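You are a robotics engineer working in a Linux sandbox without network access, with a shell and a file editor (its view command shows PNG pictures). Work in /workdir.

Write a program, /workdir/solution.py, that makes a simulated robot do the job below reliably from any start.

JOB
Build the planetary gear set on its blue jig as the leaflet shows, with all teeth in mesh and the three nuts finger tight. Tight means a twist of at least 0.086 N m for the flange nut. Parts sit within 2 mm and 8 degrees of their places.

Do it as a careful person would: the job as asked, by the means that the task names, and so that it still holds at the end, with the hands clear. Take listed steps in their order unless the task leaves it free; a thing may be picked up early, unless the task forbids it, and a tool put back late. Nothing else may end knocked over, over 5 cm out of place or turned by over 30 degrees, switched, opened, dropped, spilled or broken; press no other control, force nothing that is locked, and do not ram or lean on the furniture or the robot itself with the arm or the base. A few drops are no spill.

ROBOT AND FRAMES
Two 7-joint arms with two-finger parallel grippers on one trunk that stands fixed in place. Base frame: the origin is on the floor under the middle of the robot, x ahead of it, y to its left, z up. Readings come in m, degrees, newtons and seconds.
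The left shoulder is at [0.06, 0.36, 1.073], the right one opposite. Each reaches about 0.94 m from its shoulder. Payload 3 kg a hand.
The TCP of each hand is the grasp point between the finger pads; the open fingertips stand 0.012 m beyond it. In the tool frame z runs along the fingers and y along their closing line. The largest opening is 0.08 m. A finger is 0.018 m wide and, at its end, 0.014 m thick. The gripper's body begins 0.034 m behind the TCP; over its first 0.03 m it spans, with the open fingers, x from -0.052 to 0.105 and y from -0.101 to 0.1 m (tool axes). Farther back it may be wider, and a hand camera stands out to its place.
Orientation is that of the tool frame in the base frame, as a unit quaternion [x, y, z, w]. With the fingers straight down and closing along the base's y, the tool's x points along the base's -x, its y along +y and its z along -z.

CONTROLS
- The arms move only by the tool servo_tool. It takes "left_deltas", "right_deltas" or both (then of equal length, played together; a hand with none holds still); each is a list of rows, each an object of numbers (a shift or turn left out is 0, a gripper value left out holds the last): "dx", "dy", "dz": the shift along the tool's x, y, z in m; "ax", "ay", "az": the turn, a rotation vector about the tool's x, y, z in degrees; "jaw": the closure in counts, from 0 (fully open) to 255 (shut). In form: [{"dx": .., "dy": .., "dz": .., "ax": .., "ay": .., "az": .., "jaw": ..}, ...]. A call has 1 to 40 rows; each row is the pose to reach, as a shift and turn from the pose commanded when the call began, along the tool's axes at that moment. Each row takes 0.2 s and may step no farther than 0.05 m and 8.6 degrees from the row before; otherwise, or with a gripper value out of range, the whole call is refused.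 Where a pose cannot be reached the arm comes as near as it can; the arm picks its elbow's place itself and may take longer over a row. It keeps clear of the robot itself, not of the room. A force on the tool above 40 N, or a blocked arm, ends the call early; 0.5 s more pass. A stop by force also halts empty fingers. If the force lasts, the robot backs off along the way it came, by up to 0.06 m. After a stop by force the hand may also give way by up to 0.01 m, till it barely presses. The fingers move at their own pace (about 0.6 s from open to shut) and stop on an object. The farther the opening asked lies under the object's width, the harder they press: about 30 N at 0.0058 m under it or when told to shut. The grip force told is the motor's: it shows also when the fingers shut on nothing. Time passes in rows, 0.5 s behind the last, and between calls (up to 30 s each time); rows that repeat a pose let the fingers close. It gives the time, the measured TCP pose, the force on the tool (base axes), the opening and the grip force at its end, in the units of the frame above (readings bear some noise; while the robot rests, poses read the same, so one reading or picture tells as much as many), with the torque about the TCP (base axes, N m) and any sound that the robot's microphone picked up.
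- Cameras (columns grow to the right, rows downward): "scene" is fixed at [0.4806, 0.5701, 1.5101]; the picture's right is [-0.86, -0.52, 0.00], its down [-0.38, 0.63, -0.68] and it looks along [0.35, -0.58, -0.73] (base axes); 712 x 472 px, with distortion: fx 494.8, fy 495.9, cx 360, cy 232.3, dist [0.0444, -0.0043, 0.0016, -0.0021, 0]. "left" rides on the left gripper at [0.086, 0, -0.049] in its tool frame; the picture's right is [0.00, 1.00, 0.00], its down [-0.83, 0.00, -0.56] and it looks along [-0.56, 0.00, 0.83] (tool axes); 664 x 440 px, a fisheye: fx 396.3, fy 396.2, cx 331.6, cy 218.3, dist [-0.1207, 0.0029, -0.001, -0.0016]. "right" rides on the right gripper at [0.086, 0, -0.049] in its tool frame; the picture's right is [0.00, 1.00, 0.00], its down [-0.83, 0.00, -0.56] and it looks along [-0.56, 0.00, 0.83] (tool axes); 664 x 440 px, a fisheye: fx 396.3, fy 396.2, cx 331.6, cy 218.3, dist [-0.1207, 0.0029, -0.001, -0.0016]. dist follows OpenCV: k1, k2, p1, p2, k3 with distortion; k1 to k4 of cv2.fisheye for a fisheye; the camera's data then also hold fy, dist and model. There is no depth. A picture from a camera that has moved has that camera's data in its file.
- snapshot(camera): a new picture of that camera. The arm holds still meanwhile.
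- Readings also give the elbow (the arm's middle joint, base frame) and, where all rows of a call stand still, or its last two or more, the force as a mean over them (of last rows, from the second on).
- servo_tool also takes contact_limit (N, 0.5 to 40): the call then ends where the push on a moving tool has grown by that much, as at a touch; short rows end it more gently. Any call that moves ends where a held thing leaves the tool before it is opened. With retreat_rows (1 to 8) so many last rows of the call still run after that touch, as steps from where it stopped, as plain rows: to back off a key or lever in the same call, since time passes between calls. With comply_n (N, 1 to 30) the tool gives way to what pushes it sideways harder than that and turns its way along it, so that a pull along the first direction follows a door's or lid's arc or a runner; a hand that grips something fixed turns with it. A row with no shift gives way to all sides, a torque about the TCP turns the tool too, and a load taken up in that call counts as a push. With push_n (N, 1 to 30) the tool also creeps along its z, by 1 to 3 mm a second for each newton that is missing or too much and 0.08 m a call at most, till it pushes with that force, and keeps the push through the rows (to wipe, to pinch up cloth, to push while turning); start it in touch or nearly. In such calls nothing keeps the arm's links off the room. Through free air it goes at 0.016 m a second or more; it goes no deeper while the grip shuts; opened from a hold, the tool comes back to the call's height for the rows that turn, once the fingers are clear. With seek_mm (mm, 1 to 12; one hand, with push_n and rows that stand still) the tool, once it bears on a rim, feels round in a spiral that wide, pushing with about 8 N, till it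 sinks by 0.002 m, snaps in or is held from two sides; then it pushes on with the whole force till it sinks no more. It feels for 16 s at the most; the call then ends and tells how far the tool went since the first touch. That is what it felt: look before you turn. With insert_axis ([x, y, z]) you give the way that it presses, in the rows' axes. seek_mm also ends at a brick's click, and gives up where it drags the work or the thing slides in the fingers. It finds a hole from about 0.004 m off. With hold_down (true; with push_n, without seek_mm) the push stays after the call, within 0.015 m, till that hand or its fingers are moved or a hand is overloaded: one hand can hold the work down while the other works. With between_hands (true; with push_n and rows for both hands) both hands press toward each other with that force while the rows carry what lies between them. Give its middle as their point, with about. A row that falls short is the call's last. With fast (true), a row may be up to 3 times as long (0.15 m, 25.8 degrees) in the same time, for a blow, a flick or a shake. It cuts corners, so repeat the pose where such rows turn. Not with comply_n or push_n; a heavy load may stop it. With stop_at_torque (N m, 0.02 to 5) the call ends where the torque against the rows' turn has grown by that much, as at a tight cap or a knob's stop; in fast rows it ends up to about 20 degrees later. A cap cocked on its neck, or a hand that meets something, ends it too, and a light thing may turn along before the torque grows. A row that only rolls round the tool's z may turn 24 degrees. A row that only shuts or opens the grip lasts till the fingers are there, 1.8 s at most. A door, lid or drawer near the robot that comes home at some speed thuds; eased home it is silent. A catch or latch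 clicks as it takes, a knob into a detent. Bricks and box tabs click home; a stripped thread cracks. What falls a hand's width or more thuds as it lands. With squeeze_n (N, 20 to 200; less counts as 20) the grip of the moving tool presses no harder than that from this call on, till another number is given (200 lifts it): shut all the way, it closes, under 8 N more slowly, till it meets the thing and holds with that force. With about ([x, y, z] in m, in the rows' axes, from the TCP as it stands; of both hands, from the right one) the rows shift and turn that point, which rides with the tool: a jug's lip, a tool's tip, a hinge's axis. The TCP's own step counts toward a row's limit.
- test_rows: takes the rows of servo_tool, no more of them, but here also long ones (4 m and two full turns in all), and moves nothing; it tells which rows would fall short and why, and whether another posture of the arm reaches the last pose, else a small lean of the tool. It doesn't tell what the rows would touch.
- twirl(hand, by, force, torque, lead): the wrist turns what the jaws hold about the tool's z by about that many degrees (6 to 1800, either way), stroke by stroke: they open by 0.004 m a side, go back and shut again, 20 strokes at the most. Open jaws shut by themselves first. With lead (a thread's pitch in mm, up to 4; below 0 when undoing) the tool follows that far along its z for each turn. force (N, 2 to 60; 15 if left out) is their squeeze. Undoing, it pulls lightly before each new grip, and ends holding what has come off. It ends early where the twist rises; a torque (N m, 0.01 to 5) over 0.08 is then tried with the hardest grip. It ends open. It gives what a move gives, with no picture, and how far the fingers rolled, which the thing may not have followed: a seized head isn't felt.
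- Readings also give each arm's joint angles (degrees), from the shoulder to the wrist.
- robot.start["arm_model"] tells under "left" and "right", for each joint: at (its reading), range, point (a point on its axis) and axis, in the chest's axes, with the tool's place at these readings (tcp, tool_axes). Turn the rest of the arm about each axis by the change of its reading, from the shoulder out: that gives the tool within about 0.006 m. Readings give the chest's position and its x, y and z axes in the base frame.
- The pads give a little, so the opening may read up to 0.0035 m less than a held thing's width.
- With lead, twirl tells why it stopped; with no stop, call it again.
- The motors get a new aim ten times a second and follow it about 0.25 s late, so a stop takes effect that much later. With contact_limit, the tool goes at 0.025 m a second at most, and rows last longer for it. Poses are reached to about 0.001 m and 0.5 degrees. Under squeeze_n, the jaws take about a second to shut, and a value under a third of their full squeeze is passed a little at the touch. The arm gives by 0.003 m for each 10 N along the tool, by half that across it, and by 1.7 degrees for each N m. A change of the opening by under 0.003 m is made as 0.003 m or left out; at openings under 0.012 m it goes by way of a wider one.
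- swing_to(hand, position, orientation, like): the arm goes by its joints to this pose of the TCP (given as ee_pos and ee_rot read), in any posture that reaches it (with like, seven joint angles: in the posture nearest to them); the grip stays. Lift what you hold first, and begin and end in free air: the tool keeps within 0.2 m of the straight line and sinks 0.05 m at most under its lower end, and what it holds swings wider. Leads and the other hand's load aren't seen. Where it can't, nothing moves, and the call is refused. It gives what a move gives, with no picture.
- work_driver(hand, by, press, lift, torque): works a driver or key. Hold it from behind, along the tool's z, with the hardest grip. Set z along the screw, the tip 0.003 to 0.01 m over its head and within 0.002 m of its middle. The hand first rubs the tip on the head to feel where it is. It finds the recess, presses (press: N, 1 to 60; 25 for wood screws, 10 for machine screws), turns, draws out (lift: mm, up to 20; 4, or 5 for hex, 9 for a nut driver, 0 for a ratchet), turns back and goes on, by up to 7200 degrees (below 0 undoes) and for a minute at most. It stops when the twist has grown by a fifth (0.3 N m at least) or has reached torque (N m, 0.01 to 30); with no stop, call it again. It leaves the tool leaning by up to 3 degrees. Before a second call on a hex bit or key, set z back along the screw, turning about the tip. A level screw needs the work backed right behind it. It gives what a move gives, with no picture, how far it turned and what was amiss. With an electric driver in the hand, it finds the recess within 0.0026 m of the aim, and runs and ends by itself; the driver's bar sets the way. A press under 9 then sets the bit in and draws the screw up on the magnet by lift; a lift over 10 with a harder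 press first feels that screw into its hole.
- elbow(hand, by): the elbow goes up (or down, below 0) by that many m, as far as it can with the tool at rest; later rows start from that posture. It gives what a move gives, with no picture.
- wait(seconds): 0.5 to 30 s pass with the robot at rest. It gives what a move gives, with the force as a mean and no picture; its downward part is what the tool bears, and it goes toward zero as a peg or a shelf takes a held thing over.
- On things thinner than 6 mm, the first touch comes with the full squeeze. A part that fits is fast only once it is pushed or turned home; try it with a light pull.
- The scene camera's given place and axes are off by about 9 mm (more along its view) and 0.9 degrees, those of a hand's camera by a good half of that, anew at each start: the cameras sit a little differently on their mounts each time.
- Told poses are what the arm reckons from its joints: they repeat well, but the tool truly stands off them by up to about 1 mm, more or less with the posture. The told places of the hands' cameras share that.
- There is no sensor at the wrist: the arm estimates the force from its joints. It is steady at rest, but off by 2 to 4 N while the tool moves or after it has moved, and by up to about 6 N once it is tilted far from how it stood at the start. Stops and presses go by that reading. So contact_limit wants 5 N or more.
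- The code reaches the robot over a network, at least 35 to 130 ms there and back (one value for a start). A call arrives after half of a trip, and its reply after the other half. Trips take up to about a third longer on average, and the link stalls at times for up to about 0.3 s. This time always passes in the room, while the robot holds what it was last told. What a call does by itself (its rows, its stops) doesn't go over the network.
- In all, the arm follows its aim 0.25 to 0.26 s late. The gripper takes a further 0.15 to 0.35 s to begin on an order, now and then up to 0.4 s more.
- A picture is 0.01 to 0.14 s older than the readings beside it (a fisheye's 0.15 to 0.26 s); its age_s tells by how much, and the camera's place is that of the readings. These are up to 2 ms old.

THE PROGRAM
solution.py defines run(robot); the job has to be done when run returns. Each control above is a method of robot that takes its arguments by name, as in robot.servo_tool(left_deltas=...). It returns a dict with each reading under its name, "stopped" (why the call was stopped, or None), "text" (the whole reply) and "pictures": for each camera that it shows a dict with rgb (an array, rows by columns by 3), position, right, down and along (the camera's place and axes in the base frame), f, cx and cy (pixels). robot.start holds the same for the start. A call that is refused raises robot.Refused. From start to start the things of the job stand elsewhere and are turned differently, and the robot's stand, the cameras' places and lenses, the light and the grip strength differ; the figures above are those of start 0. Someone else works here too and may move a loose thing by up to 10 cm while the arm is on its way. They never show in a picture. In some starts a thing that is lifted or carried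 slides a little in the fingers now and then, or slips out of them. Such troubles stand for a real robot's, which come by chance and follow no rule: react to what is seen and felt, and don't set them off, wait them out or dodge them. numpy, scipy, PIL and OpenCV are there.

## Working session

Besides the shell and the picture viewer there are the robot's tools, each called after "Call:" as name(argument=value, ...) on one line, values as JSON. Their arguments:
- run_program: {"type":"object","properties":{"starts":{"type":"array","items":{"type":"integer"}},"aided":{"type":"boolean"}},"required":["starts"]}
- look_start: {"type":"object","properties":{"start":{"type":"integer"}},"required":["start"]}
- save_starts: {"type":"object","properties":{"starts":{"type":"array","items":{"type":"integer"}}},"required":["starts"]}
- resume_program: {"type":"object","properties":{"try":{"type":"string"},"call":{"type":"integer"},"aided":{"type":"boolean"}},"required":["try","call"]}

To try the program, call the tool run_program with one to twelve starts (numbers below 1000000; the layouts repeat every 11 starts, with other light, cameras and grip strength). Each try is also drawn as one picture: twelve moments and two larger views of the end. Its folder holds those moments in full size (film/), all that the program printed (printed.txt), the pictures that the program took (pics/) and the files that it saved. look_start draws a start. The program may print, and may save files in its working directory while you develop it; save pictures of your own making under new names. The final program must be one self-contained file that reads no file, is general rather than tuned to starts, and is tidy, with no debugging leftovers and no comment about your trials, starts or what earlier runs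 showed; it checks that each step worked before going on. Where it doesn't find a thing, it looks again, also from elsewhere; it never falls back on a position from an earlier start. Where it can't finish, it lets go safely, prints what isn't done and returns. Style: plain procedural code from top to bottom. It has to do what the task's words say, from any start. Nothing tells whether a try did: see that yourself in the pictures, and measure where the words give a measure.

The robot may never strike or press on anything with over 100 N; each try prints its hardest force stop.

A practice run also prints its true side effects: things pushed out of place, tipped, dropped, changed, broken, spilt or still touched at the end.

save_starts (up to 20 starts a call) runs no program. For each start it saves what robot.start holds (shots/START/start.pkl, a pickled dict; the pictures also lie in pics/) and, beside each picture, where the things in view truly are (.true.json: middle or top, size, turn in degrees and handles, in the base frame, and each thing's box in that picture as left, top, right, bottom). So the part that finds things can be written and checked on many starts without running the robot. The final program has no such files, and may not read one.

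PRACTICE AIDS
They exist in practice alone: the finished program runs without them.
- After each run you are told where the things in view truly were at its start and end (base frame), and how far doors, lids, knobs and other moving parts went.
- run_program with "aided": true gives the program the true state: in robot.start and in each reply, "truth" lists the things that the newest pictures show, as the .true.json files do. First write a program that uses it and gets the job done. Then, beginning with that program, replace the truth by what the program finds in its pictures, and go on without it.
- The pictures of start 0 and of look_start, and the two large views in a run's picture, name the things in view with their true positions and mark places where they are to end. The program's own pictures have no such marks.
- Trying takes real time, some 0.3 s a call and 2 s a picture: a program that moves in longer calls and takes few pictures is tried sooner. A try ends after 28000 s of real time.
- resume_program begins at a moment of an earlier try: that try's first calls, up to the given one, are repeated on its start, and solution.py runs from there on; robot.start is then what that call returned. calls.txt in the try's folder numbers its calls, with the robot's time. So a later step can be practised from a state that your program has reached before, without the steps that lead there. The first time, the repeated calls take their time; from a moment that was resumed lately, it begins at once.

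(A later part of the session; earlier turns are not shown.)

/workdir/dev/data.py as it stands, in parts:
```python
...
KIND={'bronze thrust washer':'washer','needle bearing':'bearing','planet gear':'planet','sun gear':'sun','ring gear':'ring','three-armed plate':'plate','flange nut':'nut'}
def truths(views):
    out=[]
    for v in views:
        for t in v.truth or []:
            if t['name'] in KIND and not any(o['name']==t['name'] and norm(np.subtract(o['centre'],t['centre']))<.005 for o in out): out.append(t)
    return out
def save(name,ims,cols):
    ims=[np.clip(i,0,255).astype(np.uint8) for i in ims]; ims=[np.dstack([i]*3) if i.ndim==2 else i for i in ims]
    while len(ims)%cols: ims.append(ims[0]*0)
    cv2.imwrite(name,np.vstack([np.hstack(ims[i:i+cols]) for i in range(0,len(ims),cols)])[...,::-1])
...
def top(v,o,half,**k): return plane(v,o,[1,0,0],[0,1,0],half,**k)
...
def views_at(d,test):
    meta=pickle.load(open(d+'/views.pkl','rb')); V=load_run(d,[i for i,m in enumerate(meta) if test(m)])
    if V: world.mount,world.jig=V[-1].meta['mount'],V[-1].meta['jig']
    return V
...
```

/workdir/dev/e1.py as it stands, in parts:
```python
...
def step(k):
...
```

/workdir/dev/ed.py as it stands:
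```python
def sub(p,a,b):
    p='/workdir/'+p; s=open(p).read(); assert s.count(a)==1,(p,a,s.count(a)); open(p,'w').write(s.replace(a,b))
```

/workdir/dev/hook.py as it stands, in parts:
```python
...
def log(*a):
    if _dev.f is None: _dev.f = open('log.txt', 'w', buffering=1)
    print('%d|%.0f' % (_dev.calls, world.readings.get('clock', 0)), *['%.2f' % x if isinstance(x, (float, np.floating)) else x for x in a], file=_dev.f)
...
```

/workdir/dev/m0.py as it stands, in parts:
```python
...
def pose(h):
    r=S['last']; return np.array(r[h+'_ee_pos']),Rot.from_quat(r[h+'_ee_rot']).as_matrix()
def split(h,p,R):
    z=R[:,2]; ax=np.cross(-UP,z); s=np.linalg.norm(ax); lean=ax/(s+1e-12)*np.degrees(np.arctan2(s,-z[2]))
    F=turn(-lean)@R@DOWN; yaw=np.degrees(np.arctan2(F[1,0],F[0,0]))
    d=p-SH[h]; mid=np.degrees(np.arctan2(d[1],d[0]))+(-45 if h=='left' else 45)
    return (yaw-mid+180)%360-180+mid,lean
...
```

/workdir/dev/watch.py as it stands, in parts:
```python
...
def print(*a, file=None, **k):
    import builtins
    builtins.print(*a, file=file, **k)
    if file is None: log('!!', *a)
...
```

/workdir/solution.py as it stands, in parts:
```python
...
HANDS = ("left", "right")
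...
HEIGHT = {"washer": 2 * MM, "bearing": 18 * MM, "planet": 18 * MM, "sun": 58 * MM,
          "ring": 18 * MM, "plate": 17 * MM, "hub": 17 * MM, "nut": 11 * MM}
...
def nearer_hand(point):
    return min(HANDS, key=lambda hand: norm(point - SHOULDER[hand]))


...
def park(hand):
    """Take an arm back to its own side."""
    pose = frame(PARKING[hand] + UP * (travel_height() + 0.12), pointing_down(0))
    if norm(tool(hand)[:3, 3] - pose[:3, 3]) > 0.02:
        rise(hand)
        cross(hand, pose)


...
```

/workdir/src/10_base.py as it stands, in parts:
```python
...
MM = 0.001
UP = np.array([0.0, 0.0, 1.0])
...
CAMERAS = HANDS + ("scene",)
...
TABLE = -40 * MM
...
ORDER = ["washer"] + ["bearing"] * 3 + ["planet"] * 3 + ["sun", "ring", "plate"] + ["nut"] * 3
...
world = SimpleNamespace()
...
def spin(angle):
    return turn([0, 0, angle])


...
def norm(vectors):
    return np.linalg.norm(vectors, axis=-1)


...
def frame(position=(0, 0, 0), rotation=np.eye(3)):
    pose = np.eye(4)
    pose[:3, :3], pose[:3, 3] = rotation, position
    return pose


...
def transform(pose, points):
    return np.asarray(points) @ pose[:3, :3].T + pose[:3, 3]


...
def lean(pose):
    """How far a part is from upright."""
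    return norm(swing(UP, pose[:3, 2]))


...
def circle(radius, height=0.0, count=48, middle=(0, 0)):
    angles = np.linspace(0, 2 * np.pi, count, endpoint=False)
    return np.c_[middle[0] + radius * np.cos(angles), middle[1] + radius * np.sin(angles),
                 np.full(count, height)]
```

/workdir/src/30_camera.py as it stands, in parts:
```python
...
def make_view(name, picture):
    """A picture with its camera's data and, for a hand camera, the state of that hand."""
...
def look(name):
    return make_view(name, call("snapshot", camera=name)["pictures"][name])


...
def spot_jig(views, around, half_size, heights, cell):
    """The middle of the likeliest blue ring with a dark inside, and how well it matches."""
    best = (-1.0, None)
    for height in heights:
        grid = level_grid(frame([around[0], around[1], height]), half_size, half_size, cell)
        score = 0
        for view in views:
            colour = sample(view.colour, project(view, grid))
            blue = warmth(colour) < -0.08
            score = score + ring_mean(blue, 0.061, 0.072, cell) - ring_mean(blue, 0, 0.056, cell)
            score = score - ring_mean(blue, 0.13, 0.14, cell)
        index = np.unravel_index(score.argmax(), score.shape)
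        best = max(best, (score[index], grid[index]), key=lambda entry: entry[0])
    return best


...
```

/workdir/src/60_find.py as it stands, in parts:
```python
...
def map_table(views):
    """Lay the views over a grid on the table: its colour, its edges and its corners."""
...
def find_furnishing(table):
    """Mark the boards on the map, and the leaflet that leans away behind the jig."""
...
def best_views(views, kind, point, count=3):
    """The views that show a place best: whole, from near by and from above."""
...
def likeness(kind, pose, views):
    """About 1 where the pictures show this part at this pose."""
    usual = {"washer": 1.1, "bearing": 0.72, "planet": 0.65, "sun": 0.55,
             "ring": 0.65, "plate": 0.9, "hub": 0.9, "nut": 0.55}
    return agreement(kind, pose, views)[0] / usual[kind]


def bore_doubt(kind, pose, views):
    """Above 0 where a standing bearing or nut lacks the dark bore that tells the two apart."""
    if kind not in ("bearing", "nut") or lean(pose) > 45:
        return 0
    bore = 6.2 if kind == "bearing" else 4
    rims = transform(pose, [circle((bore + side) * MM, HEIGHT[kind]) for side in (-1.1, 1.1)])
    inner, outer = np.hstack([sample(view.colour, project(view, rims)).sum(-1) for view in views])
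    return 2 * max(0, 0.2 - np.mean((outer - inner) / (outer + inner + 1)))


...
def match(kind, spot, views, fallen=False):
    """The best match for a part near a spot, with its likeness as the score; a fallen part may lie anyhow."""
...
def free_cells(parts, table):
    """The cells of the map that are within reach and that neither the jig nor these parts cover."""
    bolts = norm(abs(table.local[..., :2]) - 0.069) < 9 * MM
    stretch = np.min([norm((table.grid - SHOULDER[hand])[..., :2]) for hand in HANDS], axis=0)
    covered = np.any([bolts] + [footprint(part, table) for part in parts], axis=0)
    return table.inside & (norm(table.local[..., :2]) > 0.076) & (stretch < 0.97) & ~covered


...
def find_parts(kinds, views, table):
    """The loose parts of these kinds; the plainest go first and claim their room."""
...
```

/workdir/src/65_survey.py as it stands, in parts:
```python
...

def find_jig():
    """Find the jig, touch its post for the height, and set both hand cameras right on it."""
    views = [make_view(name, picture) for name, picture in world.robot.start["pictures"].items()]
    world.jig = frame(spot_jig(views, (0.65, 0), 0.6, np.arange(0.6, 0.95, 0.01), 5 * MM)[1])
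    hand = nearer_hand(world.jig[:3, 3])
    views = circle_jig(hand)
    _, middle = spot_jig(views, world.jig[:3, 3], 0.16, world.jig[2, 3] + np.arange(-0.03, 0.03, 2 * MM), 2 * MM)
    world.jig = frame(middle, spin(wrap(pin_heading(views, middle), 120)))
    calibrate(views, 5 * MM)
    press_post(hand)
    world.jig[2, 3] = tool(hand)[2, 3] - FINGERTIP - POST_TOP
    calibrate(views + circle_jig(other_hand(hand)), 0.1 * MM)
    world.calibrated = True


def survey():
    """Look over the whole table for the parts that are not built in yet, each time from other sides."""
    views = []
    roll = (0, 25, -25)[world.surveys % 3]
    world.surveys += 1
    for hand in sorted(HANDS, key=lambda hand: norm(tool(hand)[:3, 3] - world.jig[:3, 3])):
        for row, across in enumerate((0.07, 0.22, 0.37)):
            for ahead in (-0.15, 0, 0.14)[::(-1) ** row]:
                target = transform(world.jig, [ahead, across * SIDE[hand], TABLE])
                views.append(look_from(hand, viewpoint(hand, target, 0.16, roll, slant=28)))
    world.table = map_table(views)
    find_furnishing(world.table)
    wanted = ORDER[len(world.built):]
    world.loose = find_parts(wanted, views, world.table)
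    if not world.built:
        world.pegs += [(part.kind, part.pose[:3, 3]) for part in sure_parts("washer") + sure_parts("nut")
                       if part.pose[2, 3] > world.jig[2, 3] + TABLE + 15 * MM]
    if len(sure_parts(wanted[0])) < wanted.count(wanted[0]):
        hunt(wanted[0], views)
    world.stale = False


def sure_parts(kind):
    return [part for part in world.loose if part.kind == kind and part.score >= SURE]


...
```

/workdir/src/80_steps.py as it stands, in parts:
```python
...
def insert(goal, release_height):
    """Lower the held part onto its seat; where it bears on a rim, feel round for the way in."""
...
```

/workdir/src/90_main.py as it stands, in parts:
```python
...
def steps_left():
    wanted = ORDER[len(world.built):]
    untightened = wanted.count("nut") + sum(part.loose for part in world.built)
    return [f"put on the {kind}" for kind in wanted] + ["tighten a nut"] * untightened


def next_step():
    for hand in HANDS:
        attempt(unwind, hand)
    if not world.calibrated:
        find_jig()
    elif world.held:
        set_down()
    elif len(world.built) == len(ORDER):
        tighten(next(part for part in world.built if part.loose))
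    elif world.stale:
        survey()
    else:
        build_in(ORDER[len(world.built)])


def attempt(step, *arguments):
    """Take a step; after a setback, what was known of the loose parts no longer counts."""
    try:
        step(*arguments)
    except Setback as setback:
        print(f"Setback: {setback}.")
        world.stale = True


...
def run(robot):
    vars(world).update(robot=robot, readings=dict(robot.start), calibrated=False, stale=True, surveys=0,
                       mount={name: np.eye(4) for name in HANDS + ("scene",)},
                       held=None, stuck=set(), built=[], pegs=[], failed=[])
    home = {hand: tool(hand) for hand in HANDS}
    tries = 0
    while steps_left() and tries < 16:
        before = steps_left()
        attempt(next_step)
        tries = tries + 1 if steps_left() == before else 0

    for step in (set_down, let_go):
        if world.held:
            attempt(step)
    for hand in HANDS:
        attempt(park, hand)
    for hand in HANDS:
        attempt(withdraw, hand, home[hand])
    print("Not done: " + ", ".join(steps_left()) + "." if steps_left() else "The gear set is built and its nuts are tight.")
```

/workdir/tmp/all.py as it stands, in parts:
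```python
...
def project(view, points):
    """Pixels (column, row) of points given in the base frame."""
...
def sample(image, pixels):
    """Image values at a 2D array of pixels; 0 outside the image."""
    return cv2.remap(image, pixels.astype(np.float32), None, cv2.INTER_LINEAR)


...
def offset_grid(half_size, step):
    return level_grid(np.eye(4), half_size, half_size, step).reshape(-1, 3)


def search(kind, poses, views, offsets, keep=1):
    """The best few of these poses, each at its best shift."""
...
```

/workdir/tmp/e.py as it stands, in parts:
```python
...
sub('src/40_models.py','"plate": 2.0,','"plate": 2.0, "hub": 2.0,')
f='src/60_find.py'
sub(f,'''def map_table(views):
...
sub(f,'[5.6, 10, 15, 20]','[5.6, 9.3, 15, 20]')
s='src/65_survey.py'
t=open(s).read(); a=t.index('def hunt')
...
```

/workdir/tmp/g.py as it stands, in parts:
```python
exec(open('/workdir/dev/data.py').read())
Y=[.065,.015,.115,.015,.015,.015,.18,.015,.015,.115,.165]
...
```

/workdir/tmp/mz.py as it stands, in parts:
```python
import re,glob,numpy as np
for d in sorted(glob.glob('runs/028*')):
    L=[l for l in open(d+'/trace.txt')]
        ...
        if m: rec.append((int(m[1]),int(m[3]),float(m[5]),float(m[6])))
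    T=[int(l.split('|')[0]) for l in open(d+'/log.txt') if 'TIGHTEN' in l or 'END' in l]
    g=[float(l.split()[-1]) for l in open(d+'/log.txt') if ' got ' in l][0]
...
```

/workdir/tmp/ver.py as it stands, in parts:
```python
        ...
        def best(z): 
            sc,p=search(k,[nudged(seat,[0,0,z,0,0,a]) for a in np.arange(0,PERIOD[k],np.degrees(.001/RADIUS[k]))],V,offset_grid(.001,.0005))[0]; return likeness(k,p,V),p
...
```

```bash
cd /workdir && python3 - <<'E'
import sys; sys.path.insert(0,'/workdir/dev')
from ed import sub
sub('src/65_survey.py','''    if not world.built:
        world.pegs += [(part.kind, part.pose[:3, 3]) for part in sure_parts("washer") + sure_parts("nut")
                       if part.pose[2, 3] > world.jig[2, 3] + TABLE + 15 * MM]''','''    world.pegs += [(part.kind, part.pose[:3, 3]) for part in world.loose if part.kind in ("washer", "nut")
                   and part.pose[2, 3] > world.jig[2, 3] + TABLE + 15 * MM]''')
E
cat > tmp/pg.py <<'E'
exec(open('/workdir/dev/data.py').read())
V=views_at('runs/028_start54',lambda m:504<m['call']<=543); ims=[]
for p in [(.810,-.065),(.588,.045),(.590,-.021),(.593,-.087)]:
    spot=np.r_[p,.74]
    for k in ('nut','bearing'):
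        m=match(k,spot,V); print(p,k,'%.2f'%m.score,m.pose[:3,3]*1000,'%.0f'%lean(m.pose))
    v=best_views(V,'nut',spot)[0]; ims.append(top(v,spot+UP*.018,20,n=240,grid=40))
save('tmp/a.png',ims,4)
E
python3 tmp/pg.py
```

```text
(0.81, -0.065) nut 0.63 [810.2 -64.3 751.3] 0
(0.81, -0.065) bearing 0.42 [802.6 -69.9 748.8] 89
(0.588, 0.045) nut 0.55 [587.2  45.3 748.8] 0
(0.588, 0.045) bearing 0.42 [580.3  38.8 759.2] 89
(0.59, -0.021) nut 1.07 [590.3 -21.1 758. ] 0
(0.59, -0.021) bearing 0.51 [589.2 -21.9 748.2] 0
(0.593, -0.087) nut 0.46 [592.8 -86.2 747.8] 0
(0.593, -0.087) bearing 0.37 [583.1 -91.9 757.9] 90
```

View /workdir/tmp/a.png

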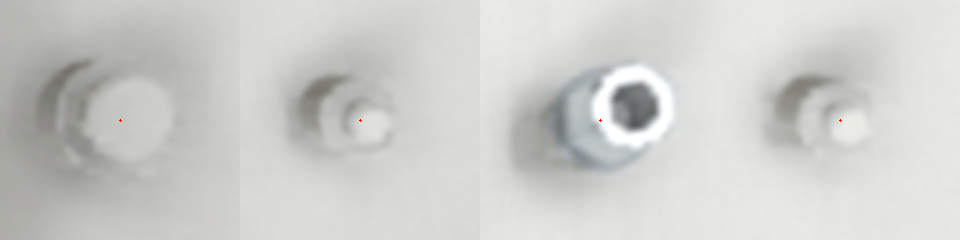

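```bash
cd /workdir && cat > tmp/sv.py <<'E'
exec(open('/workdir/dev/data.py').read())
d,a,b,n=sys.argv[1],int(sys.argv[2]),int(sys.argv[3]),int(sys.argv[4])
V=views_at('runs/'+d,lambda m:a<m['call']<=b)[:18]
T=map_table(V); find_furnishing(T)
_m=match; L=[]
def match(k,s,v,f=False):
    r=_m(k,s,v,f); L.append((k,s,r)); return r
P=find_parts(ORDER[n:],V,T)
for k in dict.fromkeys(x[0] for x in L):
    print(k,' '.join('(%d,%d)%.2f'%(*(r.pose[:2,3]*1000),r.score) for kk,s,r in L if kk==k and r.score>.5),sum(x[0]==k for x in L))
print('kept',[(p.kind[0],*(p.pose[:2,3]*1000).astype(int).tolist()) for p in P])
print('true',[(KIND[t['name']][0],*(np.array(t['centre'][:2])*1000).astype(int).tolist()) for t in truths(V)])
print(T.leaflet)
f=free_cells(P,T)
save('tmp/a.png',[np.dstack([T.outlines*255,T.bare*120+T.outlines*130,f*200])[::-1,::-1]],1)
E
python3 tmp/sv.py 028_start54 252 290 5; cp tmp/a.png tmp/b.png; python3 tmp/sv.py 028_start50 114 159 1; python3 -c "
import cv2,numpy as np; cv2.imwrite('tmp/a.png',np.hstack([cv2.imread('tmp/b.png'),cv2.imread('tmp/a.png')]))"
```

```text
ring (664,453)0.94 1
sun (698,-217)1.15 1
planet (638,214)1.01 (729,-108)1.04 2
plate (818,390)0.93 1
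nut (589,-21)0.76 (592,-86)1.10 (587,44)0.97 (809,-65)0.76 (810,-65)0.77 (809,-65)0.77 25
kept [('r', 664, 453), ('s', 698, -217), ('p', 729, -108), ('p', 638, 214), ('p', 818, 390), ('n', 592, -86), ('n', 587, 44), ('n', 809, -65)]
true [('w', 760, 165), ('b', 738, 127), ('p', 804, 165), ('b', 738, 203), ('p', 639, 214), ('b', 804, 165), ('p', 729, -108), ('s', 698, -218), ('r', 665, 454), ('p', 822, 400), ('n', 588, 45), ('n', 590, -21), ('n', 593, -87)]
(np.float64(0.14200000000000024), np.float64(-0.20999999999999971), np.float64(0.21400000000000063))
ring (895,446)0.86 1
sun (723,-166)1.08 1
planet (471,-44)1.05 (679,91)0.95 (628,41)0.72 (473,-44)0.97 (679,91)0.95 (632,42)0.55 (632,42)0.54 (474,-42)0.73 (628,41)0.71 (472,-43)0.98 (679,91)0.95 (629,41)0.97 23
plate (655,293)1.14 2
bearing (682,150)1.10 (352,-8)0.90 (787,48)1.18 6
nut (555,181)0.79 (508,134)0.55 (555,181)0.76 25
kept [('r', 895, 446), ('s', 723, -166), ('p', 471, -44), ('p', 629, 41), ('p', 679, 91), ('p', 655, 293), ('b', 787, 48), ('b', 682, 150), ('b', 352, -8), ('n', 555, 181)]
true [('w', 760, 180), ('b', 352, -9), ('p', 680, 91), ('b', 788, 49), ('p', 472, -43), ('b', 683, 151), ('p', 629, 43), ('s', 723, -166), ('r', 896, 448), ('p', 665, 289), ('n', 556, 181), ('n', 509, 134), ('n', 462, 88)]
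(np.float64(0.14000000000000012), np.float64(-0.2079999999999998), np.float64(0.22200000000000064))
```

View /workdir/tmp/a.png

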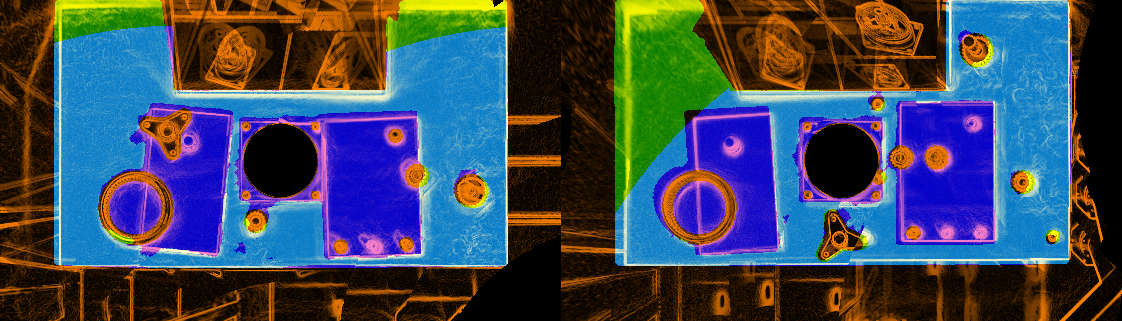

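```bash
cd /workdir && cat > tmp/pg.py <<'E'
exec(open('/workdir/dev/data.py').read())
ims=[]
for d,a,b,ps in [('028_start50',114,159,[(.556,.181),(.509,.134),(.462,.088)]),('028_start54',252,290,[(.590,-.021)])]:
  V=views_at('runs/'+d,lambda m:a<m['call']<=b)[:18]
  for p in ps:
    spot=np.r_[p,.74]; vs=best_views(V,'nut',spot+UP*.015)
    m=match('nut',spot,V); print(p,'%.2f'%m.score,m.pose[:3,3]*1000,'lik %.2f bore %.2f'%(likeness('nut',m.pose,vs),bore_doubt('nut',m.pose,vs)))
    for v in vs:
        s,q=search('nut',[frame(spot+UP*.018,spin(a)) for a in range(0,60,10)],[v],offset_grid(.005,.0003))[0]
        print('   ',v.name,v.index,(q[:2,3]-p)*1000,'%.2f %.2f'%(likeness('nut',q,[v]),bore_doubt('nut',q,[v])))
        ims.append(top(v,spot+UP*.025,16,n=160,grid=40))
    ims+=[ims[0]*0]*(3-len(vs))
save('tmp/a.png',ims,6)
E
python3 tmp/pg.py
```

```text
(0.556, 0.181) 0.78 [555.7 181.3 759.8] lik 0.85 bore 0.06
    right 47 [-0.2  1.6] 1.23 0.05
    right 52 [0.4 0.1] 0.83 0.06
    right 48 [ 4.9 -5. ] 0.79 0.54
(0.509, 0.134) 0.55 [508.6 135.  759.7] lik 0.85 bore 0.31
    right 47 [-0.5  1.9] 1.09 0.41
    right 52 [0.1 1.3] 1.12 0.29
    right 48 [-4.4  3.7] 0.63 0.46
(0.462, 0.088) 0.47 [461.1  95.4 741.1] lik 0.73 bore 0.30
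    right 52 [-0.5  0.7] 1.19 0.12
    right 51 [ 4.9 -5. ] 0.74 0.58
    right 53 [2.2 0.1] 0.97 0.09
(0.59, -0.021) 0.76 [589.9 -21.2 758.1] lik 0.76 bore 0.00
    right 66 [ 0.1 -0.2] 1.06 0.00
    right 65 [ 0.1 -0.8] 0.96 0.03
    left 52 [1.6 1.9] 0.63 0.09
```

View /workdir/tmp/a.png

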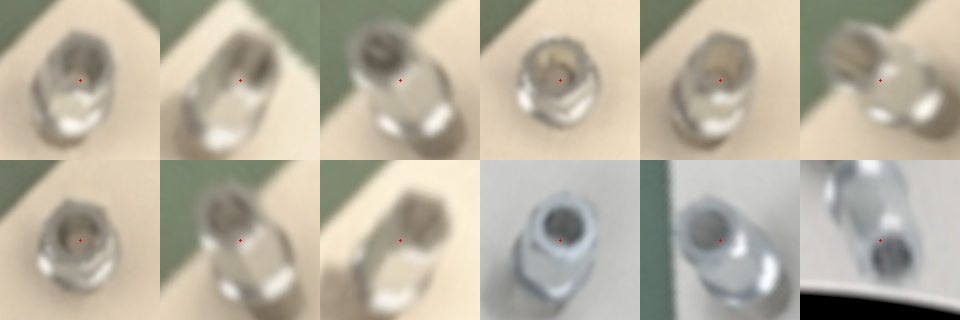

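```bash
cd /workdir && cat > tmp/pg.py <<'E'
exec(open('/workdir/dev/data.py').read())
import re
R={'nut':[],'peg':[],'wpeg':[]}
def con(pose,vs):
    def b(r,z): return np.hstack([sample(v.colour,project(v,transform(pose,circle(r*MM,z*MM)))[None]).sum(-1) for v in vs])[0]
    i=b(2.9,11); c=lambda o:np.mean((o-i)/(o+i+1))
    return [likeness('nut',pose,vs),c(b(5.1,11)),c(b(7.5,11)),c(np.maximum(b(5.1,11),b(7.5,11)))]
_bd=bore_doubt
def bore_doubt(*a): return 0
for d in sorted(glob.glob('runs/028*')):
    L=[(int(l.split('|')[0]),l.split()[1]) for l in open(d+'/log.txt')]
    S=[(L[i-1][0],L[i][0]) for i in range(len(L)) if L[i][1]=='survey']; first=None
    for a,b in S:
        V=views_at(d,lambda m:a<m['call']<=b)[:18]; T=[t for t in truths(V) if KIND[t['name']] in('nut','washer')]; first=first or T
        for t in first:
            there=any(norm(np.subtract(t['centre'],o['centre']))<.005 for o in T); w=KIND[t['name']]=='washer'
            if w and there: continue
            spot=np.r_[t['centre'][:2],.74]; m=match('nut',spot,V)
            R['nut' if there else 'wpeg' if w else 'peg'].append(con(m.pose,best_views(V,'nut',spot+UP*.015)))
np.set_printoptions(precision=2)
for k,r in R.items(): print(k,len(r)); print(np.percentile(r,[0,5,25,50,100],axis=0).T)
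E
timeout 550 python3 tmp/pg.py
```

```text
nut 52
[[0.73 0.79 0.95 1.   1.2 ]
 [0.04 0.13 0.26 0.3  0.38]
 [0.1  0.17 0.27 0.3  0.38]
 [0.12 0.21 0.3  0.34 0.43]]
peg 2
[[ 0.8   0.8   0.83  0.87  0.95]
 [-0.01 -0.01 -0.   -0.    0.  ]
 [-0.02 -0.02 -0.01 -0.01 -0.  ]
 [ 0.01  0.01  0.01  0.01  0.02]]
wpeg 7
[[ 0.7   0.74  0.83  0.98  1.18]
 [-0.02 -0.02 -0.01 -0.01 -0.  ]
 [-0.08 -0.08 -0.08 -0.07 -0.04]
 [-0.02 -0.02 -0.01 -0.01 -0.  ]]
```

```bash
cd /workdir && python3 - <<'E'
import sys; sys.path.insert(0,'/workdir/dev')
from ed import sub
sub('src/60_find.py','''    """Above 0 where a standing bearing or nut lacks the dark bore that tells the two apart."""''',
'''    """Above 0 where a standing bearing or nut lacks a dark bore of its own width."""''')
sub('src/60_find.py','''    bore = 6.2 if kind == "bearing" else 4
    rims = transform(pose, [circle((bore + side) * MM, HEIGHT[kind]) for side in (-1.1, 1.1)])
    inner, outer = np.hstack([sample(view.colour, project(view, rims)).sum(-1) for view in views])
    return 2 * max(0, 0.2 - np.mean((outer - inner) / (outer + inner + 1)))''',
'''    radii = (5.1, 7.3) if kind == "bearing" else (2.9, 5.1, 7.5)
    rims = transform(pose, [circle(radius * MM, HEIGHT[kind]) for radius in radii])
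    light = np.hstack([sample(view.colour, project(view, rims)).sum(-1) for view in views])
    inner, outer = light[0], light[1:].max(0)
    return 2.3 * max(0, 0.2 - np.mean((outer - inner) / (outer + inner + 1)))''')
sub('src/65_survey.py','''def find_jig():
    """Find the jig, touch its post for the height, and set both hand cameras right on it."""
    views = [make_view(name, picture) for name, picture in world.robot.start["pictures"].items()]
    world.jig = frame(spot_jig(views, (0.65, 0), 0.6, np.arange(0.6, 0.95, 0.01), 5 * MM)[1])
    hand = nearer_hand(world.jig[:3, 3])
''','''def sight_jig():
    """Find the jig roughly, from where the three cameras are."""
    views = [look(name) for name in CAMERAS]
    world.jig = frame(spot_jig(views, (0.65, 0), 0.6, np.arange(0.6, 0.95, 0.01), 5 * MM))


def find_jig():
    """Find the jig, touch its post for the height, and set both hand cameras right on it."""
    if world.jig is not None:
        for hand in HANDS:
            park(hand)
    sight_jig()
    hand = nearer_hand(world.jig[:3, 3])
''')
sub('src/65_survey.py','    _, middle = spot_jig(','    middle = spot_jig(')
sub('src/30_camera.py','''a dark inside, and how well it matches."""''','''a dark inside."""''')
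sub('src/30_camera.py','''key=lambda entry: entry[0])
    return best
''','''key=lambda entry: entry[0])
    return best[1]
''')
sub('src/90_main.py','''    for hand in HANDS:
        attempt(unwind, hand)
    if not world.calibrated:''','''    if world.jig is not None:
        for hand in HANDS:
            attempt(unwind, hand)
    if not world.calibrated:''')
sub('src/90_main.py','''    """Take a step; after a setback, what was known of the loose parts no longer counts."""
    try:
        step(*arguments)
    except Setback as setback:''','''    """Take a step; after a setback, or pictures that make no sense, the loose parts must be found anew."""
    try:
        step(*arguments)
    except (Setback, ValueError, cv2.error) as setback:''')
sub('src/90_main.py','''    vars(world).update(robot=robot, readings=dict(robot.start), calibrated=False, stale=True, surveys=0,
                       mount={name: np.eye(4) for name in HANDS + ("scene",)},
                       held=None, stuck=set(), built=[], pegs=[], failed=[])''',
'''    vars(world).update(robot=robot, readings=dict(robot.start), mount={name: np.eye(4) for name in CAMERAS},
                       jig=None, calibrated=False, table=None, stale=True, surveys=0,
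                       loose=[], built=[], pegs=[], held=None, stuck=set(), failed=[])''')
sub('src/90_main.py','''    print("Not done: " + ", ".join(steps_left()) + "." if steps_left() else "The gear set is built and its nuts are tight.")''',
'''    if steps_left():
        print("Not done: " + ", ".join(steps_left()) + ".")
    else:
        print("The gear set is built and its nuts are tight.")''')
E
cat > dev/final.sh <<'E'
cd /workdir; python3 - <<'P'
import glob
open('solution.py','w').write('\n\n\n'.join(open(f).read().strip('\n') for f in sorted(glob.glob('src/*.py')))+'\n')
P
python3 -c "import ast;ast.parse(open('solution.py').read())"; wc -l solution.py
E
bash dev/final.sh
```

```text
1655 solution.py
```

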